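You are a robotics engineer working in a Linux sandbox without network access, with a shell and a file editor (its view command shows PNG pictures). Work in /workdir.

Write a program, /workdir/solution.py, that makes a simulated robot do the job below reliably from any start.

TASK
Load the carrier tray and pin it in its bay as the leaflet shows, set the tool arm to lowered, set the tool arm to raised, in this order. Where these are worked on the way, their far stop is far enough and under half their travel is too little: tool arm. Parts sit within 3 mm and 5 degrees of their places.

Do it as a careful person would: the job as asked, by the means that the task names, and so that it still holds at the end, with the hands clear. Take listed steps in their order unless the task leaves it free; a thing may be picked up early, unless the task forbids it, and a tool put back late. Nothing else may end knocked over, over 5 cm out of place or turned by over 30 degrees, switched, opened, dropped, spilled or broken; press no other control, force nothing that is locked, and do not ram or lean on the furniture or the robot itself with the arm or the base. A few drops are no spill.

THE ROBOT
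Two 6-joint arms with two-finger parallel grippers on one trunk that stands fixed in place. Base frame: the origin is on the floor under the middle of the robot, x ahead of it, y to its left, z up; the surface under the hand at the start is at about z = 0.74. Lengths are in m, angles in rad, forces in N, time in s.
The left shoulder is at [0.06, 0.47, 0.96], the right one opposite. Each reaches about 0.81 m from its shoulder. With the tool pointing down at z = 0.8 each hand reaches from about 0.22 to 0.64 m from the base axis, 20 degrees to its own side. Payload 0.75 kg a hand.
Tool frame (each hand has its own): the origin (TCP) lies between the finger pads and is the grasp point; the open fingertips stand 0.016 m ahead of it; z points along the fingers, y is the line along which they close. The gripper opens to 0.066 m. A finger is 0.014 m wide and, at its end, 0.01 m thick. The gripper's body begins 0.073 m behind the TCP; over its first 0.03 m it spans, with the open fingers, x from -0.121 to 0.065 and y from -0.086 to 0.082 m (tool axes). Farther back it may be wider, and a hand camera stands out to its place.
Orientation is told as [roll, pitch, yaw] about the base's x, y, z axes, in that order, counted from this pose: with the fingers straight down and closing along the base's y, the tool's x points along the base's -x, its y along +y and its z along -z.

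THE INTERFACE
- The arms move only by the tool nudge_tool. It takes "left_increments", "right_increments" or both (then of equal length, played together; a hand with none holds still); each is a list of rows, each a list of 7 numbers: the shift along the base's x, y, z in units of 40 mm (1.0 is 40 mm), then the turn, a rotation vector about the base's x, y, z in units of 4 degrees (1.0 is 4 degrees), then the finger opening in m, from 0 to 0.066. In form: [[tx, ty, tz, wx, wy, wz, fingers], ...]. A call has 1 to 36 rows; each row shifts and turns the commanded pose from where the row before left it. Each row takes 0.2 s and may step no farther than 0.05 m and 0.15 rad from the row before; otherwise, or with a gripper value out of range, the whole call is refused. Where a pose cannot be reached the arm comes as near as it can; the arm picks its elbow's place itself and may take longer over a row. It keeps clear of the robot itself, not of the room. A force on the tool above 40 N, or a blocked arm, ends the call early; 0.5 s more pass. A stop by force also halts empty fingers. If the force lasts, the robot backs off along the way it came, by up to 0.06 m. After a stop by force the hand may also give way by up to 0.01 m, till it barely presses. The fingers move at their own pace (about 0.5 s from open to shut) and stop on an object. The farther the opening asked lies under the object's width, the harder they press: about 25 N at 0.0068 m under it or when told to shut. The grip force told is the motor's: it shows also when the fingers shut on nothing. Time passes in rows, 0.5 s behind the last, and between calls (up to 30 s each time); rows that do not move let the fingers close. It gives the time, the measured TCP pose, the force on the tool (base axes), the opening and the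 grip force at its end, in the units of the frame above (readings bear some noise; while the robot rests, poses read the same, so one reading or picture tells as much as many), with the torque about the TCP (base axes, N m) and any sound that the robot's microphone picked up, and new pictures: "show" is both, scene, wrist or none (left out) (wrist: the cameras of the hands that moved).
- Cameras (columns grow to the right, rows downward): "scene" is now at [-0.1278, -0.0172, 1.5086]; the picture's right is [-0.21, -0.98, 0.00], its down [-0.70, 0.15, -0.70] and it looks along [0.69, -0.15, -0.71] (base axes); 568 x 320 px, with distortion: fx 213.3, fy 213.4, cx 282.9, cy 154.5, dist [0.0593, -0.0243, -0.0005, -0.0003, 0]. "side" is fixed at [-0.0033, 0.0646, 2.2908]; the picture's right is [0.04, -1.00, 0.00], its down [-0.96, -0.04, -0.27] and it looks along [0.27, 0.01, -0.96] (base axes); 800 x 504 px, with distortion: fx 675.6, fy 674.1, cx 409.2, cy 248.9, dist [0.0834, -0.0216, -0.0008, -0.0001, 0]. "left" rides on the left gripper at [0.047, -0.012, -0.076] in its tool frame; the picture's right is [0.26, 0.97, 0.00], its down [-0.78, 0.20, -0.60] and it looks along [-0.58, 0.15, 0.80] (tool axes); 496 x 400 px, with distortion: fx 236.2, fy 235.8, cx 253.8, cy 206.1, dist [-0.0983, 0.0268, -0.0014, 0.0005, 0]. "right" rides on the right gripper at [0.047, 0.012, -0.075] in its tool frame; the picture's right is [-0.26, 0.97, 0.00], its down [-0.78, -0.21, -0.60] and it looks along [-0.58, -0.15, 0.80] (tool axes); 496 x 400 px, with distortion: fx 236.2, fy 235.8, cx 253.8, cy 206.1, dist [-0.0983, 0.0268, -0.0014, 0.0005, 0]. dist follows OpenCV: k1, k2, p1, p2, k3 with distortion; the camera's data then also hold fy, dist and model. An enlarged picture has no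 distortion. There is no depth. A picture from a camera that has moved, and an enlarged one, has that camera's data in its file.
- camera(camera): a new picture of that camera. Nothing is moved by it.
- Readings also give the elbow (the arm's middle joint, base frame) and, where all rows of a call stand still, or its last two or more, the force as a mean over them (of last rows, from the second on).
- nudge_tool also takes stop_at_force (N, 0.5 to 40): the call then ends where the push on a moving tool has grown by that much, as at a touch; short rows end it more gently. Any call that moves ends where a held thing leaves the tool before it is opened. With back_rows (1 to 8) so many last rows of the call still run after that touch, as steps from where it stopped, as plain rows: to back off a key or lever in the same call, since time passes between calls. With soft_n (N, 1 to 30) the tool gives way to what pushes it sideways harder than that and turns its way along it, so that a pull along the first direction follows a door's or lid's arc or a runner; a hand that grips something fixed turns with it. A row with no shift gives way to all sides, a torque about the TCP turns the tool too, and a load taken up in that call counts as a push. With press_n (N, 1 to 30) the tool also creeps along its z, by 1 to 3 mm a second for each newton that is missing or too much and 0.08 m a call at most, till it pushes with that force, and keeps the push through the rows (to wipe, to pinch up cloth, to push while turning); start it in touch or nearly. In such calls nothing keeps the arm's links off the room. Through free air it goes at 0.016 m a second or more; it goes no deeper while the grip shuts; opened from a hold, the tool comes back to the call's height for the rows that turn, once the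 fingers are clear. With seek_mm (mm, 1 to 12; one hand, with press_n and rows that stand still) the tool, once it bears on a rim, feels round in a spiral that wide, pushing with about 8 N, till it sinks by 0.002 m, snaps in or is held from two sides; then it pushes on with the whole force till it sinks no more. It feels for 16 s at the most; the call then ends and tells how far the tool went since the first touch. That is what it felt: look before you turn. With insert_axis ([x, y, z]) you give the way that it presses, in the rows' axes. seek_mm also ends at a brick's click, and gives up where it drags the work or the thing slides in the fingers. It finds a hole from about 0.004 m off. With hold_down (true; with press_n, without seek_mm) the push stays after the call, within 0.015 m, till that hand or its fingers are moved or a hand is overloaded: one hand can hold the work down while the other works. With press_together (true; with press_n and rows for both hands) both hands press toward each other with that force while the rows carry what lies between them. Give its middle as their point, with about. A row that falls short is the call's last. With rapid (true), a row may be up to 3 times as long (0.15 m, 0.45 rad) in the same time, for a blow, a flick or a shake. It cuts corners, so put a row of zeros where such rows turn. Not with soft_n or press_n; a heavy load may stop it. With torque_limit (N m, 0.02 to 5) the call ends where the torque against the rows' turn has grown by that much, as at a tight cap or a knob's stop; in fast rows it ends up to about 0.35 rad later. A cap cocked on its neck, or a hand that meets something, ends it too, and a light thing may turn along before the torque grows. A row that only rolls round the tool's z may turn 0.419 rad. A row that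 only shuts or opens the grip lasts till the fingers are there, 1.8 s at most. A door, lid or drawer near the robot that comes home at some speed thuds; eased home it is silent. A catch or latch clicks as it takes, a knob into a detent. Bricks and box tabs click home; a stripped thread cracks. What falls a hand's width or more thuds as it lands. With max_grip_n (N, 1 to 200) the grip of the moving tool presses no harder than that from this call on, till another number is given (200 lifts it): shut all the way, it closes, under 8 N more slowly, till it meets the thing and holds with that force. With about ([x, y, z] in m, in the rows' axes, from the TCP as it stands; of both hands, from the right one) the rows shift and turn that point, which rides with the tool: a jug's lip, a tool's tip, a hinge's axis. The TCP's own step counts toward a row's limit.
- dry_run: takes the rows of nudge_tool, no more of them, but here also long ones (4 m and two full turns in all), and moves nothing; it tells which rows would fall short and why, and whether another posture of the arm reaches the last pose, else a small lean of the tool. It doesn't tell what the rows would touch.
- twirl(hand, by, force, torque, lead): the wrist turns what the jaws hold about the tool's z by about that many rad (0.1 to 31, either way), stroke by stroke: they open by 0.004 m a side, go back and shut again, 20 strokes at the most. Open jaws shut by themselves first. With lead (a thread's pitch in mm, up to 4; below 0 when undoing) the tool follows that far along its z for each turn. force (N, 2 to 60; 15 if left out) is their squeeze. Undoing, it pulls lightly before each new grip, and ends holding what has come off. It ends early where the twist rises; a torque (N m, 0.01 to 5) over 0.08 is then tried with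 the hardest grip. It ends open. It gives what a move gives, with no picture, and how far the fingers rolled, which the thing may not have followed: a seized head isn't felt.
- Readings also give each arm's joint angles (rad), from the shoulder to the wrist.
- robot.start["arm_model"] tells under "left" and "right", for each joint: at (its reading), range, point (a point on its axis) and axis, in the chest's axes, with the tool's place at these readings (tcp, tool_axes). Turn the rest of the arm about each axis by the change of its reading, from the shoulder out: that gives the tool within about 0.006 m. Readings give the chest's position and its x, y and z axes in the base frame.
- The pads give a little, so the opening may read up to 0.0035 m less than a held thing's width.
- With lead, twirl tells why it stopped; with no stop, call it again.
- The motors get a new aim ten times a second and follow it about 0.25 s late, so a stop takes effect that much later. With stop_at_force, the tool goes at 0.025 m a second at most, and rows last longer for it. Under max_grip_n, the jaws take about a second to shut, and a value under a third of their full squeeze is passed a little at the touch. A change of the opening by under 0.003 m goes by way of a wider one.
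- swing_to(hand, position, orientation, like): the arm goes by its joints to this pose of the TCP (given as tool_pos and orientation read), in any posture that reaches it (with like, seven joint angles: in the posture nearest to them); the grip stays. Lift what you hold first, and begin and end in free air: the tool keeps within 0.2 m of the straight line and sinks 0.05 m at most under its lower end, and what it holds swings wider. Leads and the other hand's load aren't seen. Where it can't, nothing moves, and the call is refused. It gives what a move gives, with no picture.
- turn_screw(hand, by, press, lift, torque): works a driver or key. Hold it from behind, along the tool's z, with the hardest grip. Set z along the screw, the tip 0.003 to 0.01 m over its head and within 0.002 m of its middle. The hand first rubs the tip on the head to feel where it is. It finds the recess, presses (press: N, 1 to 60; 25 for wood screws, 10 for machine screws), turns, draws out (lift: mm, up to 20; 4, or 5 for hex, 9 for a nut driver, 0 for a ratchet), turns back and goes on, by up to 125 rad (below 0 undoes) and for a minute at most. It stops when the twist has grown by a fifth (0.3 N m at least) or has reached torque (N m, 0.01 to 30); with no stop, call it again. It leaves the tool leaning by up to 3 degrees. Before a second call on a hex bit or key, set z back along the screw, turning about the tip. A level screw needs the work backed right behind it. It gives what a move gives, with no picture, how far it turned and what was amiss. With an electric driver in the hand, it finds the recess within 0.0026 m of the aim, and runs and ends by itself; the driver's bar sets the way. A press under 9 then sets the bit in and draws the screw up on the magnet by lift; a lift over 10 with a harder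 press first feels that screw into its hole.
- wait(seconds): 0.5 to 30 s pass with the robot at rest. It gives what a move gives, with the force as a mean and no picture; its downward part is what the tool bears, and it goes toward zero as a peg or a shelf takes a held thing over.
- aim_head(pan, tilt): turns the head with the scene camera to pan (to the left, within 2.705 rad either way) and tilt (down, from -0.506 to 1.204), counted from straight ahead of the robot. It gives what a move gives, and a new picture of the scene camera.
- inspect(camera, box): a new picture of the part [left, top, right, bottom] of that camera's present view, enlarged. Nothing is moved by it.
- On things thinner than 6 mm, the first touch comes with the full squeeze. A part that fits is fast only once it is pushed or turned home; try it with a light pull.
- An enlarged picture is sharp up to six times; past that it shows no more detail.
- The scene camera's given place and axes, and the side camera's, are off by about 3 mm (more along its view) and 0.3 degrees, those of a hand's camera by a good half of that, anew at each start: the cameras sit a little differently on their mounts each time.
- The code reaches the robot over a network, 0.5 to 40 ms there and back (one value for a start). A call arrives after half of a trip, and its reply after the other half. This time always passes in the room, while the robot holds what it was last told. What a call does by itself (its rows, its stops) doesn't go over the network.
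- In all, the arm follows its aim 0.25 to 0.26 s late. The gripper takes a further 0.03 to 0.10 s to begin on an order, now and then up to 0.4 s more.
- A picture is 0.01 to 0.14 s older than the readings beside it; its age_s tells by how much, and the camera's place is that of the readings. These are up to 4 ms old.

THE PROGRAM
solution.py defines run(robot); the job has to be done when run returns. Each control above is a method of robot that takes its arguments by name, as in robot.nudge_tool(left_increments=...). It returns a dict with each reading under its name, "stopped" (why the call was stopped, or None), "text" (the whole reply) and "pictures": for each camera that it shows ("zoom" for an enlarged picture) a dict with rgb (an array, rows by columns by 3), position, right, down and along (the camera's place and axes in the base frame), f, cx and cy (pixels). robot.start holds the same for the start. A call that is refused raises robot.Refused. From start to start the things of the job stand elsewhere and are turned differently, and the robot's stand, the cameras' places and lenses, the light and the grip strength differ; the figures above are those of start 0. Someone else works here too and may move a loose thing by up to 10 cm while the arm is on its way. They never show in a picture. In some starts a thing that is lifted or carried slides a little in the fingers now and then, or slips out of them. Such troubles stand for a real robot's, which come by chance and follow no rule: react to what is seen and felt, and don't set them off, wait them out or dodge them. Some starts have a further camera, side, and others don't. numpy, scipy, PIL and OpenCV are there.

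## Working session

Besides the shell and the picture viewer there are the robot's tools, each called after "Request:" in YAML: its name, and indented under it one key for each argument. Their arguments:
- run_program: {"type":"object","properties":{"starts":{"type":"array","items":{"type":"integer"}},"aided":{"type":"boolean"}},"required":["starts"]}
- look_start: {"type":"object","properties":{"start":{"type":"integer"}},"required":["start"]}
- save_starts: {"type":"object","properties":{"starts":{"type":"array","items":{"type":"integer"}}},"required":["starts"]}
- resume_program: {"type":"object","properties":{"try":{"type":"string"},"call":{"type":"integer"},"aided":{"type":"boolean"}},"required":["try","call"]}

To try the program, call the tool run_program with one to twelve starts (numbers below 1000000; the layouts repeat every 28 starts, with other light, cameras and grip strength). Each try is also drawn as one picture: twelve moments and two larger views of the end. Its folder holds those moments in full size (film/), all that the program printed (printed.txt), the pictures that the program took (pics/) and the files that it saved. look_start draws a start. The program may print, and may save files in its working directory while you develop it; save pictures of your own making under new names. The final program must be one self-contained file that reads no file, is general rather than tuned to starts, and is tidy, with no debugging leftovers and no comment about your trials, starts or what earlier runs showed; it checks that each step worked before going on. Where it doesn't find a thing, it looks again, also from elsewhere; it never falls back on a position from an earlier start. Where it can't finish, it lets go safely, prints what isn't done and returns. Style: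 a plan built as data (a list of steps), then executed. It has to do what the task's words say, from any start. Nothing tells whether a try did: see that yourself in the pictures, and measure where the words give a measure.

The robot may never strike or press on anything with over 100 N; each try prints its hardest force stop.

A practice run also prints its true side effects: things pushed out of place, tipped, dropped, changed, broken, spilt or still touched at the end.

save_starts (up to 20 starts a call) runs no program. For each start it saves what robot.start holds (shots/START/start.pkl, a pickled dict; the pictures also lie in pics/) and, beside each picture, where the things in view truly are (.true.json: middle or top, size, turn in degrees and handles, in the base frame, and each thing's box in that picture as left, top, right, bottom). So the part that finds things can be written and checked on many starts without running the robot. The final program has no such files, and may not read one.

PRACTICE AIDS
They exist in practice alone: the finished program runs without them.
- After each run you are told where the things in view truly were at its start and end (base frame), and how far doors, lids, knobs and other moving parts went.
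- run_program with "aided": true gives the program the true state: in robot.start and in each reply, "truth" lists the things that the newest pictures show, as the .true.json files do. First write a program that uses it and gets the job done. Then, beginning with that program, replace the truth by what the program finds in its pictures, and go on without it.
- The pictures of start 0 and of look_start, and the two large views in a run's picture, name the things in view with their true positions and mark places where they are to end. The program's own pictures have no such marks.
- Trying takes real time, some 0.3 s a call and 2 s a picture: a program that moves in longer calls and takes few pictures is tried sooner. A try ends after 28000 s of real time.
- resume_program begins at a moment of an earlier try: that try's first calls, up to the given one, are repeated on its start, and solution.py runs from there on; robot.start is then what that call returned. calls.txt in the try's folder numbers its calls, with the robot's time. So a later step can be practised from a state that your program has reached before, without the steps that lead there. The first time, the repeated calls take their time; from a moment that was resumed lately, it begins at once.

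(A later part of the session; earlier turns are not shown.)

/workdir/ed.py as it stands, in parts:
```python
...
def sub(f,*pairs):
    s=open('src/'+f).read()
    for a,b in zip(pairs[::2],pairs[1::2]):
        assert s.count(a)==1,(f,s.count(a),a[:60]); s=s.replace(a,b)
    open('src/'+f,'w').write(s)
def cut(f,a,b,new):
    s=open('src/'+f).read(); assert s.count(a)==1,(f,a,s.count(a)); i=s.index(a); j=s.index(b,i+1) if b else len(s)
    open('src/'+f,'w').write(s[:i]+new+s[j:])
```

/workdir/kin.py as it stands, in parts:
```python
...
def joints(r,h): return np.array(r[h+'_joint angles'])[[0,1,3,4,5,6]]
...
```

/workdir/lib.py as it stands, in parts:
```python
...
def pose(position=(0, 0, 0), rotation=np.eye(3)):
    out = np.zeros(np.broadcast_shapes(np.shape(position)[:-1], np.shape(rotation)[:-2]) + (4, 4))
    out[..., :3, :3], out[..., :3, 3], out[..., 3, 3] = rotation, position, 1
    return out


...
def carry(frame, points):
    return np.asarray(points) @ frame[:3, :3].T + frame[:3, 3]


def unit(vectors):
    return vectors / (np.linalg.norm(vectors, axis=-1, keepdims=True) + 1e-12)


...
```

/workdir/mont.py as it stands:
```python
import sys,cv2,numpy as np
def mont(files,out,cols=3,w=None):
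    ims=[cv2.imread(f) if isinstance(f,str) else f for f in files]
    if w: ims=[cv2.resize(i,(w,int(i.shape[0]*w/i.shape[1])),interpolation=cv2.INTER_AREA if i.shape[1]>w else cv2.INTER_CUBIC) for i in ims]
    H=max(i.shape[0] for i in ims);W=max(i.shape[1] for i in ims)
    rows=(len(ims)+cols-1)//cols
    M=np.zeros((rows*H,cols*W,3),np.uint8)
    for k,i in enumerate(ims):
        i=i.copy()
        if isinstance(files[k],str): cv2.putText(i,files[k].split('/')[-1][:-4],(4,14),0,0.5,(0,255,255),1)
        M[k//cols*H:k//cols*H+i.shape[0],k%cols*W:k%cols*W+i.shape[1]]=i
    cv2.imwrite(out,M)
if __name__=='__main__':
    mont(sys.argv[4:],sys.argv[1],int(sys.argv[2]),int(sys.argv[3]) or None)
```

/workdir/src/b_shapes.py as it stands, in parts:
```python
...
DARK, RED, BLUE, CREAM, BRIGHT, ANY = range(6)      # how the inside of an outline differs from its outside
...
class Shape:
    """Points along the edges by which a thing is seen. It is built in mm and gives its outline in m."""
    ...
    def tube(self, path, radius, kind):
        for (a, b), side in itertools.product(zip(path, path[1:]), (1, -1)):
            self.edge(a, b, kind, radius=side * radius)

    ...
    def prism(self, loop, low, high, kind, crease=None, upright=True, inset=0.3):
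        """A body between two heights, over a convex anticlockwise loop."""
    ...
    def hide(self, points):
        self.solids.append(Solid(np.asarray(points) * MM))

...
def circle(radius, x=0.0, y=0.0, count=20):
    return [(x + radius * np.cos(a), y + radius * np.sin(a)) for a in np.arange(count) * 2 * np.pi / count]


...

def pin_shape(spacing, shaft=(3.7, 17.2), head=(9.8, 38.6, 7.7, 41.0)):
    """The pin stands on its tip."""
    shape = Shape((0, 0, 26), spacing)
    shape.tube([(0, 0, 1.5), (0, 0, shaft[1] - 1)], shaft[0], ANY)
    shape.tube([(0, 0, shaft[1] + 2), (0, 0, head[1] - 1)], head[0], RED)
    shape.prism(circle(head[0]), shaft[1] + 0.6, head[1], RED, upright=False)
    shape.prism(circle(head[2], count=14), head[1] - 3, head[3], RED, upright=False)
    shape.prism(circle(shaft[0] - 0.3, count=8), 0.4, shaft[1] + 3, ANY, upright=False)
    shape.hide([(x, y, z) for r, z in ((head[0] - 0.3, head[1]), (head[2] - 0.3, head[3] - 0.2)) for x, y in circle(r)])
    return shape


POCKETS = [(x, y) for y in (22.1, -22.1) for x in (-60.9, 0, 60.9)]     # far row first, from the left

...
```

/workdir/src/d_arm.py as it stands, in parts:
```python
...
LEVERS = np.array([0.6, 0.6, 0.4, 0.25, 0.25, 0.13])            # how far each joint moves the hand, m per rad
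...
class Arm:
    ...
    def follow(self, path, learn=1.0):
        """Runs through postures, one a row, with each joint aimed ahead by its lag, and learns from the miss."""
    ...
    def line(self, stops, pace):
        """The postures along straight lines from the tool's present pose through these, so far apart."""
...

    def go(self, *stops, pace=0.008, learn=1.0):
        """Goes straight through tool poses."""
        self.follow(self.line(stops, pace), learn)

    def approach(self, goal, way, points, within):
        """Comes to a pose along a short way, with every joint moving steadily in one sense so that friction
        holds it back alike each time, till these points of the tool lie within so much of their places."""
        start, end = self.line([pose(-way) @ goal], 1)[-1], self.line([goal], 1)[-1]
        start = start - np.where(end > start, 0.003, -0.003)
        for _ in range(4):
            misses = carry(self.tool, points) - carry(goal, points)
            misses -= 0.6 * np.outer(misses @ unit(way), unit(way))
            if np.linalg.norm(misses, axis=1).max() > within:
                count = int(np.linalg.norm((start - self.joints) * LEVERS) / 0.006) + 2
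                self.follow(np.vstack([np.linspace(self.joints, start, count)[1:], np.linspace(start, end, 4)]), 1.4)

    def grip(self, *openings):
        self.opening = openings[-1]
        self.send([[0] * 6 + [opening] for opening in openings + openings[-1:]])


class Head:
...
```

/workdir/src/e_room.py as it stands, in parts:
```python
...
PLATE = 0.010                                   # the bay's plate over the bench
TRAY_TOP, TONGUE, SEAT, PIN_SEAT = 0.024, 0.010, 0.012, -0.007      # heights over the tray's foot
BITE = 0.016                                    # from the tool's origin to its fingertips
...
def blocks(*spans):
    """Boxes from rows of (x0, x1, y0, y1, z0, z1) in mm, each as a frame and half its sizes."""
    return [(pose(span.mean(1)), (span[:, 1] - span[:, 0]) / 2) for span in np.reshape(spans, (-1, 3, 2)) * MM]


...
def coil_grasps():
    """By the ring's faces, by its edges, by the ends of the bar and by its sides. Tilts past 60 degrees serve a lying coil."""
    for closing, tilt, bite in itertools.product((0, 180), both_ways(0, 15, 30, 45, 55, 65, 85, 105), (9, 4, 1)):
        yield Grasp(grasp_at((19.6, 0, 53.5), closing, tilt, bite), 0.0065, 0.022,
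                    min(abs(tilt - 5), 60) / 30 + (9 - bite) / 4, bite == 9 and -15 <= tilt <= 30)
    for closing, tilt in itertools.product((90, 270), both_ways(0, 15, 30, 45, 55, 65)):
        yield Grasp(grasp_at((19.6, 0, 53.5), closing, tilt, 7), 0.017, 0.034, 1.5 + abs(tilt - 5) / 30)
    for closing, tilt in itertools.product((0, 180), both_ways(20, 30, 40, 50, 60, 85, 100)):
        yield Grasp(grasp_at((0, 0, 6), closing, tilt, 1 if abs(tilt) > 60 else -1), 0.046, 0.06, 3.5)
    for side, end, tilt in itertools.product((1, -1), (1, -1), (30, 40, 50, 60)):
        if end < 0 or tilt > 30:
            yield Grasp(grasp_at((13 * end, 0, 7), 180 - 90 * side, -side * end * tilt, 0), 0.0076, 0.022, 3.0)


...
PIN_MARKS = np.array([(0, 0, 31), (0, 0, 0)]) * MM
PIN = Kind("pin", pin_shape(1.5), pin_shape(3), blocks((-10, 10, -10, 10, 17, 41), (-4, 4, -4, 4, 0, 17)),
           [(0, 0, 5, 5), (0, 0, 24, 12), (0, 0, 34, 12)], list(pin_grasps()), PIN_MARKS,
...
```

```bash
cd /workdir; sed -n 300,600p src/g_job.py
```

```text
        arm.grip(0.0, 0.0)
        if abs(arm.gap - grasp.width) > 0.0045:
            self.let_go(arm, grasp)
            raise Trouble(f"the fingers didn't close on the {thing.kind.name}")
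        arm.load, arm.grasp, arm.hold = thing, grasp, inverse(arm.tool) @ thing.frame
        room.parts = [part for part in room.parts if part is not thing]
        return True

    def let_go(self, arm, grasp):
        """Opens the fingers and backs off."""
        thing, frame = arm.load, arm.tool @ arm.hold if arm.load else None
        arm.load = None
        arm.grip(grasp.opening, grasp.opening)
        if thing is self.room.tray:
            self.room.move_tray(frame)
        elif thing and thing is not self.room.tool_arm:
            thing.frame = frame
            self.room.parts.append(thing)
        arm.go(arm.tool @ inverse(grasp.frame) @ grasp.back(), pace=0.007)

    def set_down(self, arm, grasp, goal):
        """Stands the load on a surface that it hangs over."""
        self.measure_hold(arm.look(), arm, grasp)
        thing = arm.load
        self.close_in(arm, *(shift(z=height) @ goal @ inverse(arm.hold) for height in (0.012, 0.005)))
        arm.go(shift(z=goal[2, 3] - 0.0015 - (arm.tool @ arm.hold)[2, 3]) @ arm.tool, pace=0.002, learn=0)
        self.let_go(arm, grasp)
        if thing is self.room.tray:
            self.room.move_tray(levelled(thing.frame, goal[2, 3]))
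            self.measure_tray(arm.look(), arm)
        else:
            thing.frame = self.measure(arm.look(), arm, thing)

    def insert(self, arm, grasp, local, rim):
        """Fits the load into the tray at this pose in the tray's frame; rim is the height of the opening over the tray's foot."""
        def tool_for(height):
            return tray.frame @ shift(z=height - local[2, 3]) @ local @ inverse(arm.hold)

        def look(points=None):
            view = arm.look(points)
            self.measure_hold(view, arm, grasp)
            self.measure_tray(view, arm)

        def height():
            return (inverse(tray.frame) @ arm.tool @ arm.hold)[2, 3]

        def lower(goal):
            arm.go(shift(z=goal - height()) @ arm.tool, pace=0.002, learn=0)

        thing, tray = arm.load, self.room.tray
        surroundings = carry(local, corners((-0.04, -0.025, 0.01), (0.04, 0.025, 0.065)))
        self.travel(arm, arm.solve(tool_for(local[2, 3] + HOVER)))
        look()
        for _ in range(3):
            arm.go(tool_for(rim + 0.012), tool_for(rim + 0.007), pace=0.006)
            for gap in (0.004, 0.003):
                look(carry(tray.frame, surroundings))
                arm.approach(tool_for(rim + gap), -0.005 * EZ, carry(arm.hold, thing.kind.marks[1:]), 0.0007)
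            lower(rim - 0.005)
            if height() < rim - 0.0025:
                break
            lower(rim + 0.008)
        else:
            raise Trouble(f"the {thing.kind.name} doesn't go in")
        lower(local[2, 3] - 0.001)
        self.let_go(arm, grasp)
        view = arm.look(carry(tray.frame, surroundings))
        self.measure_tray(view, arm)
        thing.frame = self.measure(view, arm, thing)
        if thing.off(tray.frame @ local) > 0.003:
            raise Trouble(f"the {thing.kind.name} doesn't sit right")

    def move(self, hop, rim=None):
        """Carries out a hop."""
        room, arm = self.room, hop.arm
        local = inverse(room.tray.frame) @ hop.goal
        if not self.take(hop):
            return
        self.achieved.discard("check")
        if arm.load is room.tray:
            arm.go(levelled(room.tray.frame, TRAY_HEIGHT) @ inverse(arm.hold), pace=0.004, learn=0)
            self.measure_hold(arm.look(), arm, hop.grasp)
            router = self.router(arm, arm.gap, arm.load, arm.hold)
            path = router.level(arm.tool @ arm.hold, levelled(hop.goal, TRAY_HEIGHT), arm.hold)
            if path is None:
                raise Trouble("there is no clear way for the tray")
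            arm.follow(router.paced(path, 0.014))
            return self.set_down(arm, hop.grasp, hop.goal)
        arm.go(shift(z=LIFT) @ arm.tool, pace=0.005)
        if hop.final:
            return self.insert(arm, hop.grasp, local, rim)
        self.travel(arm, arm.solve(shift(z=LIFT) @ hop.goal @ inverse(arm.hold)))
        self.set_down(arm, hop.grasp, hop.goal)

    # -- the steps

    def load_coil(self):
        room = self.room
        errands = []
        for coil in self.loose():
            others = [box for part in room.parts if part is not coil for box in part.boxes]
            goals = [room.tray.frame @ local for kind, local in room.order if kind is coil.kind]
            goals = [goal for goal in goals if clearance(others, carry(goal, [[(x, 0, 0.022) for x in (-0.02, 0, 0.02)]]), 0)[0] > 0.008]
            if goals:
                errands.append((coil, goals))
        if not errands:
            raise Trouble("no coil is left for the empty pockets")
        self.move(self.choose(errands), TRAY_TOP)

    def pin_goals(self, tray_frame):
        return list(tray_frame @ HOLE @ shift(z=PIN_SEAT) @ spin(EZ, np.arange(0, 360, 15) * DEG))

    def clear_corridor(self):
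        room = self.room
        avoid = placed(room.bay.frame, blocks((-170, 170, -400, 100, 0, 60), (-600, 0, -400, 100, 0, 60)))
        hop = self.open_hop(self.relay_hops(self.in_the_way()[0], self.pin_goals(room.bay.frame @ HOME), avoid))
        if not hop:
            raise Trouble("there is no way to get at what lies in the tray's way")
        self.move(hop)

    def bring_tray(self):
        self.move(self.choose([(self.room.tray, [self.room.bay.frame @ ENTRY])]))

    def slide_tray(self):
        room, tray = self.room, self.room.tray
        boxes = room.boxes(tray, *room.riders())
        grasps = list(sliding_grasps())
        costs = efforts(self.arms, [tray.frame, room.bay.frame @ HOME], grasps, 0.0, boxes).sum(1)
        if not np.isfinite(costs).any():
            raise Trouble("neither hand can slide the tray")
        a, g = np.unravel_index(costs.argmin(), costs.shape)
        hop = Hop(0.0, tray, self.arms[a], grasps[g], room.bay.frame @ HOME, True)
        arm = hop.arm
        if not self.take(hop):
            return
        for depth in (max(self.tray_in_bay()[1, 3], -0.135), -0.07, -0.012, 0.006):
            view = arm.look()
            self.measure_hold(view, arm, hop.grasp)
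            room.move_tray(arm.tool @ arm.hold)
            try:
                bay = self.measure(view, arm, room.bay, (0.001, 0.001, 0.001, 0.005, 0.005, 0.005))
            except Trouble:
                bay = room.bay.frame
            if depth > self.tray_in_bay()[1, 3] - 0.002:
                arm.go(bay @ HOME @ shift(y=depth) @ inverse(arm.hold), pace=0.005, learn=0)
        self.let_go(arm, hop.grasp)
        self.achieved.discard("survey")

    def pin_tray(self):
        pin = next(part for part in self.room.parts if part.kind is PIN)
        self.move(self.choose([(pin, self.pin_goals(self.room.tray.frame))]), TONGUE)

    def tool_arm_depth(self):
        """How far the tool arm is down, by the scene camera."""
        room, tool_arm = self.room, self.room.tool_arm
        raised, lowered = room.bay.frame, room.bay.frame @ shift(z=-STROKE)
        view = room.head.look(np.vstack([Thing(HEAD, frame).corners for frame in (raised, lowered)]))
        view = view.among(room.screens(tool_arm))
        match = max((view.fit(HEAD.shape, between(raised, lowered, share), (0.001, 0.001, 0.01, 0.003, 0.003, 0.003), BROAD[1:])
                     for share in np.linspace(0, 1, 9)), key=lambda match: match.score)
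        if match.score < 0.45:
            raise Trouble("the tool arm isn't in sight")
        return raised[2, 3] - match.frame[2, 3]

    def take_handle(self):
        room, tool_arm = self.room, self.room.tool_arm
        tool_arm.frame = room.bay.frame @ shift(z=-self.tool_arm_depth())
        costs = efforts(self.arms, [room.bay.frame @ shift(z=z) for z in (0.008, -STROKE / 2, -STROKE - 0.008)], HEAD.grasps, 0.0,
                        room.boxes(tool_arm)).sum(1)
        body = tool_arm.boxes[1:]
        for a, g in zip(*np.unravel_index(np.argsort(costs, axis=None)[:12], costs.shape)):
            arm, grasp = self.arms[a], HEAD.grasps[g]
            if np.isfinite(costs[a, g]) and clearance(body, *arm.balls(arm.solve(tool_arm.frame @ grasp.frame), grasp.opening)) > 0.008:
                break
        else:
            raise Trouble("neither hand can work the tool arm")
        self.travel(arm, arm.solve(tool_arm.frame @ grasp.back()), grasp.opening)
        frame = self.measure(arm.look(), arm, tool_arm, (0.004, 0.004, 0.004, 0.01, 0.01, 0.01))
        self.close_in(arm, frame @ grasp.back(), frame @ grasp.frame)
        arm.grip(0.0, 0.0)
        if abs(arm.gap - grasp.width) > 0.0045:
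            self.let_go(arm, grasp)
            raise Trouble("the fingers didn't close on the handle")
        arm.load, arm.grasp, arm.hold = tool_arm, grasp, inverse(arm.tool) @ tool_arm.frame
        return arm

    def set_tool_arm(self, name, depth):
        room = self.room
        arm = next((arm for arm in self.arms if arm.load is room.tool_arm), None) or self.take_handle()
        sense, beyond = (1 if depth else -1), 0.003
        for _ in range(4):
            arm.go(room.bay.frame @ shift(z=-depth - sense * beyond) @ inverse(arm.hold), pace=0.006, learn=0)
            room.tool_arm.frame = room.bay.frame @ shift(z=-self.tool_arm_depth())
            short = sense * (depth - room.bay.frame[2, 3] + room.tool_arm.frame[2, 3])
            if short < 0.003:
                return self.achieved.add(name)
            beyond = min(beyond + short, 0.02)
        raise Trouble(f"the tool arm stops {short / MM:.0f} mm short")

    def finish(self):
        for arm in self.arms:
            if arm.load is self.room.tool_arm:
                self.let_go(arm, arm.grasp)
        self.survey()
        if self.tool_arm_depth() > 0.005:
            self.achieved.discard("raised")
        self.achieved.add("finish")

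    def check_load(self):
        self.survey()
        self.achieved.add("check")

    def free_hands(self):
        """Stands a part that is still in a hand on a free place."""
        arm = next(arm for arm in self.arms if arm.load)
        grasp = replace(arm.grasp, frame=inverse(arm.hold))
        places = self.room.free_places(arm.load, ())
        costs = efforts([arm], places, [grasp], LIFT, self.room.boxes())[0, :, 0]
        if not np.isfinite(costs).any():
            raise Trouble(f"there is no place for the {arm.load.kind.name}")
        goal = places[costs.argmin()]
        self.travel(arm, arm.solve(shift(z=LIFT) @ goal @ grasp.frame))
        self.set_down(arm, grasp, goal)

    def recover(self):
        """Gets the hands out of whatever they were at, so that the room can be looked at afresh."""
        room = self.room
        self.achieved -= {"survey", "finish"}
        for arm in self.arms:
            if arm.load and arm.gap < 0.0025:
                arm.load = None
            if arm.load is room.tray and arm.load:
                frame = arm.tool @ arm.hold
                level = room.on_surface(carry(frame, corners((-0.098, -0.16, 0), (0.098, 0.046, 0))))[:, 2].max()
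                arm.go(shift(z=min(level, BENCH + PLATE) - frame[2, 3]) @ arm.tool, pace=0.003, learn=0)
            if arm.load in (room.tray, room.tool_arm) and arm.load:
                self.let_go(arm, arm.grasp)
            elif arm.load and (arm.tool @ arm.hold)[2, 3] < BENCH + 0.04:
                arm.go(shift(z=LIFT) @ arm.tool, pace=0.005, learn=0)


def plan(job):
    room = job.room

    def achieved(name):
        return lambda: name in job.achieved

    def loaded(count):
        return lambda: len(job.seated()) >= count or job.tray_home()

    return [
        Step("move the arms out of the camera's way", job.clear_view, achieved("clear view")),
        Step("find the bay", job.find_bay, lambda: room.bay and room.rack),
        Step("read the leaflet", job.read_leaflet, lambda: room.order),
        *(Step(f"calibrate the {arm.name} arm", partial(job.calibrate, arm), achieved(arm.name), 4) for arm in job.arms),
        Step("survey the bench", job.survey, achieved("survey"), 40),
        Step("free the hands", job.free_hands, lambda: all(arm.load in (None, room.tool_arm) for arm in job.arms)),
        Step("find all parts", job.search, lambda: job.pinned() or not (room.lacking(room.parts) or any(part.doubtful for part in job.loose())), 12),
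        *(Step(f"load coil {count}", job.load_coil, loaded(count)) for count in range(1, len(POCKETS) + 1)),
        Step("clear the tray's way", job.clear_corridor, lambda: job.tray_home() or not job.in_the_way()),
        Step("bring the tray to the bay", job.bring_tray, job.tray_before_bay),
        Step("check the load", job.check_load, lambda: "check" in job.achieved or job.tray_home()),
        Step("slide the tray home", job.slide_tray, job.tray_home),
        Step("pin the tray", job.pin_tray, job.pinned),
        Step("lower the tool arm", partial(job.set_tool_arm, "lowered", STROKE), achieved("lowered"), 4),
        Step("raise the tool arm", partial(job.set_tool_arm, "raised", 0.0), achieved("raised"), 4),
        Step("withdraw and check", job.finish, achieved("finish"), 4),
    ]


def run(robot):
    job = Job(robot)
    steps = plan(job)
    while (step := next((step for step in steps if not step.done()), None)) and step.tries:
        step.tries -= 1
        try:
            step.act()
        except (Trouble, robot.Refused) as trouble:
            print(f"{step.name}: {trouble}")
            try:
                job.recover()
            except (Trouble, robot.Refused) as further:
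                print(f"getting clear: {further}")
    if step:
        print("Not done:", ", ".join(later.name for later in steps[steps.index(step):]))
```

```bash
cd /workdir; cat hooks.py devwrap.py watchdog.py dev.sh mk.sh p.sh
```

```text
class _Stop(Exception): pass
def _f(F): return f"[{F[0,3]*1e3:.1f} {F[1,3]*1e3:.1f} {F[2,3]*1e3:.1f}|{' '.join(f'{x:.1f}' for x in turn_of(F)/DEG)}]"
def _wrap(cls,name,after=None,before=None):
    g=getattr(cls,name)
    def w(*a,**k):
        if before: before(*a,**k)
        r=g(*a,**k)
        if after: after(r,*a,**k)
        return r
    setattr(cls,name,w)
_plan=plan
def plan(job):
    globals()['JOB']=job
    steps=_plan(job)
    for st in steps:
        def act(st=st,g=st.act):
            if STOP_AT and st.name.startswith(STOP_AT): raise _Stop
            say('STEP',st.name,st.tries)
            try: g()
            except Exception as e: say('TROUBLE',e); raise
        st.act=act
    return steps
def _parts(r,room,*a,**k): say('  parts',[(p.kind.name[:3],round(p.score,2),'c' if p.checked else '',(p.middle*1e3).round().astype(int).tolist(),round(lean(p.frame)/DEG)) for p in room.parts])
_wrap(Room,'survey',_parts); _wrap(Room,'revise',_parts)
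_wrap(Room,'find_tray',lambda r,room: say('  tray',_f(room.tray.frame),'in bay',_f(inverse(room.bay.frame)@room.tray.frame)))
_wrap(Room,'note',lambda r,room,eye,state,thing,m: say('  note',thing.kind.name,round(m.score,2),round(m.seen,2),'moved',_f(inverse(thing.frame)@m.frame)))
_wrap(Job,'calibrate',lambda r,job,arm: say('  errors',arm.errors*1e3,job.room.head.errors*1e3,'misfits',np.array([np.linalg.norm(s.misfit(s.eye.errors,s.thing.frame)) for s in job.room.sightings])))
_wrap(Job,'move',before=lambda job,h,rim=None: say('  hop',h.thing.kind.name,h.arm.name,'final' if h.final else 'relay',round(h.cost,1),'from',_f(h.thing.frame),'to',_f(h.goal),'lean',round(180-lean(h.grasp.frame)/DEG),'w',h.grasp.width,'gc',round(h.grasp.cost,2)))
_wrap(Arm,'grip',lambda r,arm,*o: say('  grip',o,'gap',round(arm.gap*1e3,1)))
_go=Arm.go
def _go2(arm,*stops,**k):
    _go(arm,*stops,**k); say('    go miss',(arm.tool[:3,3]-stops[-1][:3,3])*1e3,turn_of(arm.tool@inverse(stops[-1]))/DEG,'F',arm.force)
Arm.go=_go2
_fit=View.fit
def _fit2(v,shape,frame,*a,**k):
    m=_fit(v,shape,frame,*a,**k); globals()['_LAST']=(m,frame); return m
View.fit=_fit2
def _m(tag):
    m,f=_LAST; say('   ',tag,round(m.score,2),round(m.seen,2),'moved',_f(inverse(f)@m.frame))
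_settle=View.settle
def _settle2(v,shape,frames,*a):
    m=_settle(v,shape,frames,*a); globals()['_LAST']=(m,frames[0]); return m
View.settle=_settle2
_wrap(Job,'measure',lambda r,job,v,arm,t,*a: _m('measure '+t.kind.name))
_fo=Arm.follow
def _fo2(arm,path,learn=1.0):
    _fo(arm,path,learn)
    if learn>1: say('    approach miss',(arm.tool[:3,3]-arm.frames(path[-1])[1][:3,3])*1e3,'joints',(arm.joints-path[-1])*1e3)
Arm.follow=_fo2
_wrap(Job,'measure_tray',lambda r,job,v,arm: (_m('tray'),arm.load and say('      load in tray',_f(inverse(job.room.tray.frame)@arm.tool@arm.hold))))
_wrap(Job,'measure_hold',lambda r,job,v,arm,g: (_m('hold'),say('      vs grasp',_f(g.frame@arm.hold))))
_wrap(Job,'tool_arm_depth',lambda r,job: say('  depth',round(r*1e3,1)))
_VF=open('views.pk','wb')
def _dump(v,eye):
    room=JOB.room
    _pk.dump(dict(i=len(_LOG)-1,eye=eye,frame=v.frame,solids=[(s.points,s.planes) for s in v.solids],things=[(t.kind.name,t.frame,t.score,t.checked) for t in room.things(())],
        arms=[dict(tool=a.tool,gap=a.gap,load=a.load and a.load.kind.name,hold=a.hold,joints=a.joints,errors=a.errors) for a in room.arms],head=room.head.errors),_VF); _VF.flush()
_wrap(Arm,'look',lambda v,arm,*a: _dump(v,arm.name)); _wrap(Head,'view',lambda v,h,p: _dump(v,'scene'))

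# ======== DEV
import pickle as _pk, time as _tm, traceback as _tb
np.set_printoptions(precision=1,suppress=True,linewidth=200)
_LOG=[]; _T0=_tm.time(); _OUT=open('dev.txt','w')
def say(*a):
    print(f'[{len(_LOG)} {_tm.time()-_T0:.0f}s]',*a,file=_OUT,flush=True)
def _pack(r):
    r=dict(r); r.pop('text',None)
    r['pictures']={k:{**p,'rgb':cv2.imencode('.png',p['rgb'])[1].tobytes()} for k,p in (r.get('pictures') or {}).items()}
    return r
class _Proxy:
    def __init__(s,robot): s.r=robot; s.start=robot.start; s.Refused=robot.Refused; s.f=open('log.pk','wb'); s.put('start',{},robot.start)
    def put(s,name,k,r): _LOG.append(name); _pk.dump((name,k,_pack(r) if isinstance(r,dict) else r),s.f); s.f.flush()
    def __getattr__(s,name):
        def call(**k):
            try: r=getattr(s.r,name)(**k)
            except s.Refused as e: s.put(name,k,str(e)); raise
            s.put(name,k,r)
            if r.get('stopped'): say('STOPPED',r['stopped'])
            t=r.get('text','')
            for w in ('thud','click','crack','sound','heard'):
                if w in t: say('SOUND',[l for l in t.split('\n') if w in l][:1]); break
            return r
        return call
exec(_HOOKS)
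_run=run
def run(robot):
    try: _run(_Proxy(robot))
    except _Stop: pass
    except Exception: say(_tb.format_exc()); print(_tb.format_exc()[-600:])
    say('END'); print('calls',len(_LOG),'real',round(_tm.time()-_T0),'cpu',round(_tm.process_time()))
import threading as _th, os as _os, sys as _sys, faulthandler as _fh
def _bark():
    print('WATCHDOG'); _sys.stdout.flush()
    try: _fh.dump_traceback()
    except Exception: pass
    _os._exit(3)
_t=_th.Timer(WATCH,_bark); _t.daemon=True; _t.start()
#!/bin/bash
# dev.sh WATCH_SECONDS [STOP_AT]
./mk.sh
(echo "WATCH=$1; STOP_AT='$2'"; cat watchdog.py lib.py; python3 -c "print('_HOOKS='+repr(open('hooks.py').read()))"; cat devwrap.py) > solution.py
python3 -m py_compile solution.py && echo built
#!/bin/bash
# builds lib.py from src
cat src/*.py > lib.py
#!/bin/bash
# p.sh RUN from to [width]
awk -F'[][ ]' -v a=$2 -v b=$3 '$2>=a && $2<=b' runs/$1/dev.txt | sed 's/np.float64//g' | cut -c1-${4:-190}
```

```bash
cd /workdir; cat mock.py; cat t34.py; cat t38.py; cat t39.py
```

```text
from dv import *
import lib,ld,sys,time,traceback
LAY=pickle.load(open('layouts.pkl','rb'))
class Robot:
    class Refused(Exception): pass
    def __init__(s,n): s.start=ld.start(n); s.calls=0; s.rows=0; s.gap={'left':WIDE,'right':WIDE}; s.q={}; s.T={}
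    def reply(s):
        s.calls+=1; r=dict(stopped=None)
        for h in s.q: r.update({f'{h}_joint angles':np.insert(s.q[h],2,0),f'{h}_tool_pos':s.T[h][:3,3],f'{h}_finger_gap':s.gap[h],f'{h}_wrist_force':[0,0,0]})
        return r
    def swing_to(s,hand,position,orientation,like):
        s.q[hand]=np.delete(like,2); s.T[hand]=links(1 if hand=='left' else -1,s.q[hand])[1]; return s.reply()
    def nudge_tool(s,**k):
        (name,rows),=k.items(); h=name.split('_')[0]; assert 1<=len(rows)<=36
        for r in rows:
            r=np.array(r); assert np.linalg.norm(r[:3])*.04<=.05 and np.linalg.norm(r[3:6])*4*DEG<=.15 and 0<=r[6]<=.066,r
            s.T[h]=pose(s.T[h][:3,3]+r[:3]*.04,turn(r[3:6]*4*DEG)@s.T[h][:3,:3]); s.rows+=1
        s.q[h]=postures(1 if h=='left' else -1,s.T[h]); s.gap[h]=rows[-1][6] or s.width; return s.reply()
def setup(n,rng):
    L=LAY[n]; rb=Robot(n); J=Job(rb); R=J.room; T=L['things']
    B=tpose([t for t in T if t['name']=='tool arm'][0]); R.bay=Thing(BAY,B); R.rack=Thing(RACK,B@shift(.2605,-.16)); R.tool_arm=Thing(HEAD,B)
    R.tray=Thing(TRAY,levelled(tpose([t for t in T if t['name']=='carrier tray'][0]),BENCH)); R.leaflet=Thing(LEAFLET,L['leaflet']); R.surveys=1
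    R.order=[(COILS[c],seat(k)) for k,c in enumerate((RED,DARK,BLUE,BLUE,RED,DARK))]; cols=list(rng.permutation([RED,DARK,BLUE]*2))
    for t in T:
        if t['name'] in('sample coil','index pin'):
            k=PIN if t['name']=='index pin' else COILS[cols.pop()]; F=tpose(t)
            if t['tilt']>30:
                Rm=spin(EZ,t['yaw']*DEG)@spin(EX,t['tilt']*DEG*rng.choice([-1,1] if k is not PIN else [1])); F=pose(t['centre'])@Rm@shift(z=-.0205 if k is PIN else -.0335)
                F[2,3]+=max(0,t['foot_top_z'][0]+(.01 if k is PIN else .0088)-carry(F,k.marks[0])[2])
            R.parts.append(Thing(k,F,.9,True))
    for a in R.arms: a.margin=0
    J.achieved|={'left','right'}
    return rb,J
Arm.lag=lambda s,j,sense: np.zeros(6)
Arm.look=lambda s,p=None: None
def _sv(s,pan=0):
    l=inverse(s.bay.frame)@s.tray.frame
    if abs(l[0,3])<.01 and l[1,3]>0: s.move_tray(s.bay.frame@HOME)
Room.survey=_sv
Room.revise=lambda s,*a: None
Job.measure=lambda s,v,a,t,slack=None: t.frame
Job.measure_tray=lambda s,v,a: None
Job.measure_hold=lambda s,v,a,g: None
def depth(s):
    a=[a for a in s.arms if a.load is s.room.tool_arm]
    return float(np.clip(BENCH-(a[0].tool@a[0].hold)[2,3],0,.08)) if a else 0.
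Job.tool_arm_depth=depth
_take=Job.take
def take(s,hop):
    s.arms[0].robot.width=hop.grasp.width; OUT.append(f"{hop.thing.kind.name[:3]}{hop.arm.name[0].upper()}{'' if hop.final else '>'}{hop.cost:.0f}/{180-lean(hop.grasp.frame)/DEG:.0f}"); return _take(s,hop)
Job.take=take
_th=Job.take_handle
def th(s): s.arms[0].robot.width=.0136; a=_th(s); OUT.append(f'handle{a.name[0]} {180-lean(a.tool)/DEG:.0f}'); return a
Job.take_handle=th
_follow=Arm.follow
def follow(s,path,learn=True):
    J=CUR[0]
    if not np.isnan(path).any() and len(path)>6:
        near=[t for t in J.room.things(()) if t.kind in(*COILS.values(),PIN,TRAY,HEAD) and clearance(t.boxes,np.array([[s.frames(q)[1][:3,3]] for q in (path[0],path[-1])]),0).min()<.012]
        near+=J.room.riders() if s.load is J.room.tray else []
        g=Router(s,J.room.boxes(*near),min(s.gap,s.opening or 1)).gaps(path).min(); MIN[0]=min(MIN[0],g)
    return _follow(s,path,learn)
Arm.follow=follow
if __name__=='__main__':
  for n in eval(sys.argv[1]):
    OUT=[]; MIN=[1]; rb,J=setup(n,np.random.default_rng(n)); CUR=[J]; lib.Job=lambda r:J; t0=time.time()
    import io,contextlib; buf=io.StringIO()
    try:
        with contextlib.redirect_stdout(buf): lib.run(rb)
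    except Exception: traceback.print_exc()
    print(n,f'{time.time()-t0:.0f}s calls {rb.calls} rows {rb.rows} gap {MIN[0]*1e3:.0f}',' '.join(OUT),*[l[:70] for l in dict.fromkeys(buf.getvalue().split('\n'))],flush=True)
from dv import *
import sys
IN_HAND=(0.001,0.0007,0.002,0.012,0.015,0.012)
def mh(view,R,arm):
    view=view.among(R.screens(arm.load)); shape=arm.load.kind.shape; frame=arm.tool@arm.hold
    y=arm.tool[:3,1]; x=unit(np.cross(y,EZ)); axes=np.c_[x,y,np.cross(x,y)]
    fits=[view.fit(shape,shift(z=-s)@frame,IN_HAND,(4,3,2,2),axes=axes) for s in (0,.003,.006)]
    fits2=[view.fit(shape,pose(d*x)@frame,IN_HAND,(3,2,2),axes=axes,prior=frame) for d in (-.001,.001)]
    allf=fits+fits2
    best=max(zip(allf,(0,.05,.08,.02,.02)),key=lambda p:p[0].score-p[1])[0]
    return best,[round(f.score,2) for f in allf]
for d in sys.argv[1:]:
    T=Try(d); hold=None; line=''
    for i in sorted(T.views):
        w=T.views[i]; k=[k for k,a in enumerate(w['arms']) if a['load']]
        if not k:
            if line: print(line)
            hold=None; line=''; continue
        if w['eye']=='scene': continue
        R=T.room(i); arm=R.arms[k[0]]
        if arm.load.kind is TRAY: arm.load=R.tray
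        if hold is None: hold=first=arm.hold; line=f"{i} {arm.load.kind.name[:3]} {180-lean(arm.tool)/DEG:.0f}:"
        arm.hold=hold; m,sc=mh(T.view(i),R,arm)
        if m.score>.5 and m.seen>.25: hold=inverse(arm.tool)@m.frame
        D=inverse(first)@hold
        line+=f" {m.score:.2f}/{m.seen:.1f}[{D[0,3]*1e3:.1f} {D[1,3]*1e3:.1f} {D[2,3]*1e3:.1f}|{turn_of(D)[0]/DEG:.1f}]"
    print()
from mock import *
names=['bench','stand','trunk','sh','sh','col','house','house2','ram','back','bin','plate','gl','gr','gb','foot','holder','rack','leaf','handle','head','board','top']+['feel']*6+['knob','body','tongue']
def tw(g,c,a): return replace(g,frame=pose(np.array(c)*MM)@spin(EZ,a*DEG)@pose(-np.array(c)*MM)@g.frame)
T5=range(-75,76,5)
fam={}
fam['face']=[(Grasp(grasp_at((19.6,0,53.5),c,t,b),.0065,.02,0),(t,b)) for c in (0,180) for t in T5 for b in (11,8,4,1)]
fam['faceTw']=[(tw(g,(19.6,0,0),a),k+(a,)) for g,k in fam['face'] for a in (-20,20)]
fam['edge']=[(Grasp(grasp_at((19.6,0,z),c,t,b),.017,.03,0),(t,b,z)) for c in (90,270) for t in T5 for b in (9,6,3) for z in (50,54,57)]
fam['ends']=[(Grasp(grasp_at((0,0,6.5),c,t,b),.046,.058,0),(t,b)) for c in (0,180) for t in T5 for b in (2,0,-1) if abs(t)>=20]
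fam['endsTw']=[(tw(replace(g,opening=.064),(0,0,0),a),k+(a,)) for g,k in fam['ends'] for a in (-30,-15,15,30)]
fam['sides']=[(Grasp(grasp_at((x*e,0,7),180-90*s,-s*e*t,0),.0076,.02,0),(-s*e*t,x*e)) for s in (1,-1) for e in (1,-1) for t in range(30,65,5) for x in (15,)]
fam['sidesTw']=[(tw(replace(g,opening=.03),(k[1],0,0),a),k+(a,)) for g,k in fam['sides'] for a in (-40,-20,20,40)]
fam['post']=[(Grasp(grasp_at((-19.6,0,31),c,t,4),.005,.018,0),(c,t)) for c in range(0,360,20) for t in T5 if abs(t)>=30 and grasp_at((0,0,0),c,t,0)[0,2]>-.2]
for n in eval(sys.argv[1]):
  rb,J=setup(n,np.random.default_rng(n)); R=J.room; P=R.parts; R.parts=[]; boxes=R.boxes()
  for p in P:
    e=efforts(R.arms,[p.frame],p.kind.grasps,LIFT,boxes)
    if e.min()>3.2 and p.kind is not PIN and lean(p.frame)<.3:
        l=inverse(R.bay.frame)@p.frame; print(n,'bayx %.2f'%R.bay.frame[0,3],'at',(l[:2,3]*1e3).round(),round(heading(l)/DEG),'best %.1f'%e.min())
        for name,G in fam.items():
          o=[]
          for a in R.arms:
            T=np.array([[p.frame@g.frame,p.frame@g.back(.5),p.frame@g.back(),shift(z=.006)@p.frame@g.frame] for g,k in G]); q=a.solve(T); ok=np.isfinite(strain(q)).all(1)
            if not ok.any(): continue
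            c,r=a.balls(q[ok],np.array([[g.opening] for g,k in G])[ok]); 
            c2=c.copy(); d=np.array([clearance([b],c,r+np.where((np.arange(len(r))>=5)&(np.arange(len(r))<17),-.004,0)) for b in boxes]).min(-1)
            for j,k in enumerate(np.flatnonzero(ok)): o.append((round(d[:,j].min()*1e3),names[d[:,j].argmin()],a.name[0],G[k][1]))
          if o and max(o)[0]>-3: print('    ',name,*max(o))
from dv import *
T=Try('016_start2'); ids=sorted(T.views)[-4:]; ids=[i for i in ids if T.views[i]['eye']=='scene']; ims=[]
for i in ids:
    v=T.view(i); R=T.room(i); a=R.arms[0]; s=2.4; im=draw(v,[],s,gamma=.55)
    c,r=a.balls(a.joints,a.gap)
    for p,q in zip(c,r):
        k=v.focal[0]/np.linalg.norm(p-v.frame[:3,3]); cv2.circle(im,tuple(np.int32(v.project(p)*s+(s-1)/2)),int(q*k*s),(0,255,0),1,cv2.LINE_AA)
    px=v.project(carry(a.tool,corners((-.12,-.09,-.26),(.07,.09,.02))))*s; lo=px.min(0).clip(0).astype(int); hi=px.max(0).astype(int); im=im[lo[1]:hi[1],lo[0]:hi[0]]
    c=np.zeros((760,860,3),np.uint8); c[:im.shape[0],:im.shape[1]]=im[:760,:860]; ims.append(c)
cv2.imwrite('pics/m.png',np.hstack(ims[:2])); print(ids)
```

```bash
cd /workdir; cp -r src src_bak_016; cat > e1.py <<'EOF'
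from ed import *
# --- shapes
cut('src/b_shapes.py','def pin_shape','POCKETS = ','''def pin_shape(spacing):
    """The pin stands on its tip."""
    shaft, head, crown = 3.9, 9.9, 8.3          # radii
    neck, shoulder, top = 19.5, 39.2, 41.0      # heights
    shape = Shape((0, 0, 26), spacing)
    shape.tube([(0, 0, 3), (0, 0, neck - 1)], shaft, ANY)
    shape.tube([(0, 0, neck + 1), (0, 0, shoulder - 1)], head, RED)
    shape.prism(circle(head), neck + 0.3, shoulder, RED, upright=False)
    shape.prism(circle(crown, count=14), shoulder - 3, top, RED, upright=False)
    shape.hide([(x, y, z) for z in (0.5, neck + 3) for x, y in circle(shaft - 0.5, count=8)])
    shape.hide([(x, y, z) for radius, z in ((head - 0.3, shoulder), (crown - 0.3, top - 0.2)) for x, y in circle(radius)])
    return shape


''')
sub('src/e_room.py','0.024, 0.010, 0.012, -0.007','0.024, 0.010, 0.012, -0.009',
 'blocks((-10, 10, -10, 10, 17, 41), (-4, 4, -4, 4, 0, 17))','blocks((-10, 10, -10, 10, 19, 41), (-4, 4, -4, 4, 0, 19))',
 'bite == 9 and -15 <= tilt <= 30)','bite == 9 and 0 <= tilt <= 30)',
 'min(abs(tilt - 5), 60) / 30 + (9 - bite) / 4,','min(abs(tilt - 10), 60) / 30 + (9 - bite) / 4 + (tilt < 0),',
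 '1.5 + abs(tilt - 5) / 30)','1.5 + abs(tilt - 10) / 30)')
# --- arm
cut('src/d_arm.py','    def approach','    def grip','''    def approach(self, goal, way, points, within):
        """Comes to a pose along a short way, with every joint moving steadily in one sense so that friction
        holds it back alike each time, till these points of the tool lie within so much of their places."""
        start, end = self.line([pose(-way) @ goal], 1)[-1], self.line([goal], 1)[-1]
        start = start - np.where(end > start, 0.003, -0.003)
        for _ in range(3):
            misses = carry(self.tool, points) - carry(goal, points)
            misses -= 0.6 * np.outer(misses @ unit(way), unit(way))
            if np.linalg.norm(misses, axis=1).max() > within:
                count = int(np.linalg.norm((start - self.joints) * LEVERS) / 0.006) + 2
                self.follow(np.vstack([np.linspace(self.joints, start, count)[1:], np.linspace(start, end, 4)]))

    def relax(self):
        """Aims the joints at where they are, so that the hand neither presses nor springs on when it opens."""
        self.follow(self.joints[None], learn=0)

''')
sub('src/d_arm.py','learn=1.0):\n        """Runs','learn=True):\n        """Runs','pace=0.008, learn=1.0','pace=0.008, learn=True','learn=0)','learn=False)')
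EOF
python3 e1.py; grep -n "learn" src/d_arm.py; cat ed.py; cat dv.py
```

```text
56:        self.sag, self.drag = np.zeros(6), np.zeros(6)      # learnt additions to the way each joint trails its aim
133:    def follow(self, path, learn=1.0):
134:        """Runs through postures, one a row, with each joint aimed ahead by its lag, and learns from the miss."""
152:        miss = learn * (path[-1] - self.joints).clip(-0.03, 0.03)
168:    def go(self, *stops, pace=0.008, learn=1.0):
170:        self.follow(self.line(stops, pace), learn)
import sys
def sub(f,*pairs):
    s=open('src/'+f).read()
    for a,b in zip(pairs[::2],pairs[1::2]):
        assert s.count(a)==1,(f,s.count(a),a[:60]); s=s.replace(a,b)
    open('src/'+f,'w').write(s)
def cut(f,a,b,new):
    s=open('src/'+f).read(); assert s.count(a)==1,(f,a,s.count(a)); i=s.index(a); j=s.index(b,i+1) if b else len(s)
    open('src/'+f,'w').write(s[:i]+new+s[j:])
from lib import *
import pickle
from mont import mont
np.set_printoptions(precision=2,suppress=True,linewidth=200)
def load(d): return pickle.load(open(f'runs/{d}/log.pkl','rb'))
def draw(view,items,s=2,crop=None,gamma=.8,text=''):
    im=(255*(view.rgb[...,::-1]/255.)**gamma).astype(np.uint8)
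    im=cv2.resize(im,None,fx=s,fy=s,interpolation=cv2.INTER_CUBIC); allp=[]
    for it in items:
        shape,frame=it[:2]; col=it[2] if len(it)>2 else (0,255,0)
        _,px,n,k=view.outline(shape,frame); px=px*s+(s-1)/2; allp.append(px)
        for p in px: cv2.circle(im,tuple(np.int32(p*16)),14,col,-1,cv2.LINE_AA,4)
    if crop is not None and len(np.vstack(allp)):
        p=np.vstack(allp); a=np.maximum(p.min(0)-crop,0).astype(int); b=(p.max(0)+crop).astype(int); im=im[a[1]:b[1],a[0]:b[0]].copy()
    cv2.putText(im,text,(3,12),0,.45,(0,255,255),1)
    return im
def tpose(t,base=None):
    R=turn(EZ*t.get('yaw',0)*DEG); c=np.array(t['centre'])
    if t['name']=='carrier tray': return pose(c+R@[0,.057,-.018],R)
    if t['name']=='sample coil': return pose(np.r_[c[:2],t['foot_top_z'][0]],R)
    if t['name']=='index pin': return pose(np.r_[c[:2],t['foot_top_z'][0]],R)
    if t['name']=='tool arm': return pose([c[0],c[1]+.021,.74],turn(-EZ*np.pi/2))
def rough(v,shape,T,rad=60,blur=2,yaws=(0,),step=2):
    best=(-9,None); g=np.mgrid[-rad:rad+1:step,-rad:rad+1:step].reshape(2,-1).T
    for y in yaws:
      for sc in (.9,1,1.1):
        F=T@spin(EZ,y*DEG); m=carry(F,shape.middle); F=pose((m-v.frame[:3,3])*(sc-1))@F
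        _,px,n,k=v.outline(shape,F,False); a=v.agreement(px,n,k,g,blur); i=a.argmax()
        if a[i]>best[0]: best=(a[i],v.swung(F,shape.middle,v.project(carry(F,shape.middle))+g[i]))
    return best
LOOSE=[.03]*3+[.2]*3
def allpk(f):
    out=[]
    with open(f,'rb') as h:
        try:
            for _ in range(5000): out.append(pickle.load(h))
        except Exception: pass
    return out
KINDS={k.name:k for k in [*COILS.values(),PIN,TRAY,HEAD,BAY,RACK,LEAFLET]}
class Try:
    def __init__(s,d):
        import glob,os
        d=glob.glob(f'runs/*{d}')[0]; s.log=allpk(d+'/log.pk'); s.views={v['i']:v for v in allpk(d+'/views.pk')} if os.path.exists(d+'/views.pk') else {}
        s.start=dict(s.log[0][2]); s.start['pictures']={k:s.dec(p) for k,p in s.start['pictures'].items()}
    def dec(s,p): return {**p,'rgb':cv2.imdecode(np.frombuffer(p['rgb'],np.uint8),1)}
    def pic(s,i): return s.dec(list(s.log[i][2]['pictures'].values())[0])
    def view(s,i):
        w=s.views[i]; return View(s.pic(i),w['frame'],[Solid(*x) for x in w['solids']])
    def room(s,i):
        w=s.views[i]; R=Room(s); R.surveys=1; R.head.errors=w['head']
        for n,f,sc,ch in w['things']:
            t=Thing(KINDS[n],f,sc,ch); a={'bay':'bay','rack':'rack','leaflet':'leaflet','tool arm':'tool_arm','tray':'tray'}.get(n)
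            setattr(R,a,t) if a else R.parts.append(t)
        for a,d in zip(R.arms,w['arms']):
            a.joints,a.errors,a.gap,a.hold,a.margin=d['joints'],d['errors'],d['gap'],d['hold'],0; a.load=d['load'] and Thing(KINDS[d['load']],a.tool@a.hold)
        R.order=[(COILS[c],seat(k)) for k,c in enumerate((RED,DARK,BLUE,BLUE,RED,DARK))]
        return R
    def truth(s,i): return s.log[i][2].get('truth')
    def show(s,i,sc=1):
        R=s.room(i); v=s.view(i); it=[(t.kind.shape,t.frame) for t in R.things(())]+[(a.load.kind.shape,a.load.frame,(255,0,255)) for a in R.arms if a.load]
        return draw(v,it,sc,text=str(i))Traceback (most recent call last):
  File "/workdir/e1.py", line 3, in <module>
    cut('src/b_shapes.py','def pin_shape','POCKETS = ','''def pin_shape(spacing):
    ~~~^^^^^^^^^^^^^^^^^^^^^^^^^^^^^^^^^^^^^^^^^^^^^^^^^^^^^^^^^^^^^^^^^^^^^^^^^^
        """The pin stands on its tip."""
        ^^^^^^^^^^^^^^^^^^^^^^^^^^^^^^^^
    ...<11 lines>...
    
    
    ''')
    ^^^^
  File "/workdir/ed.py", line 8, in cut
    s=open('src/'+f).read(); assert s.count(a)==1,(f,a,s.count(a)); i=s.index(a); j=s.index(b,i+1) if b else len(s)
      ~~~~^^^^^^^^^^
FileNotFoundError: [Errno 2] No such file or directory: 'src/src/b_shapes.py'
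```

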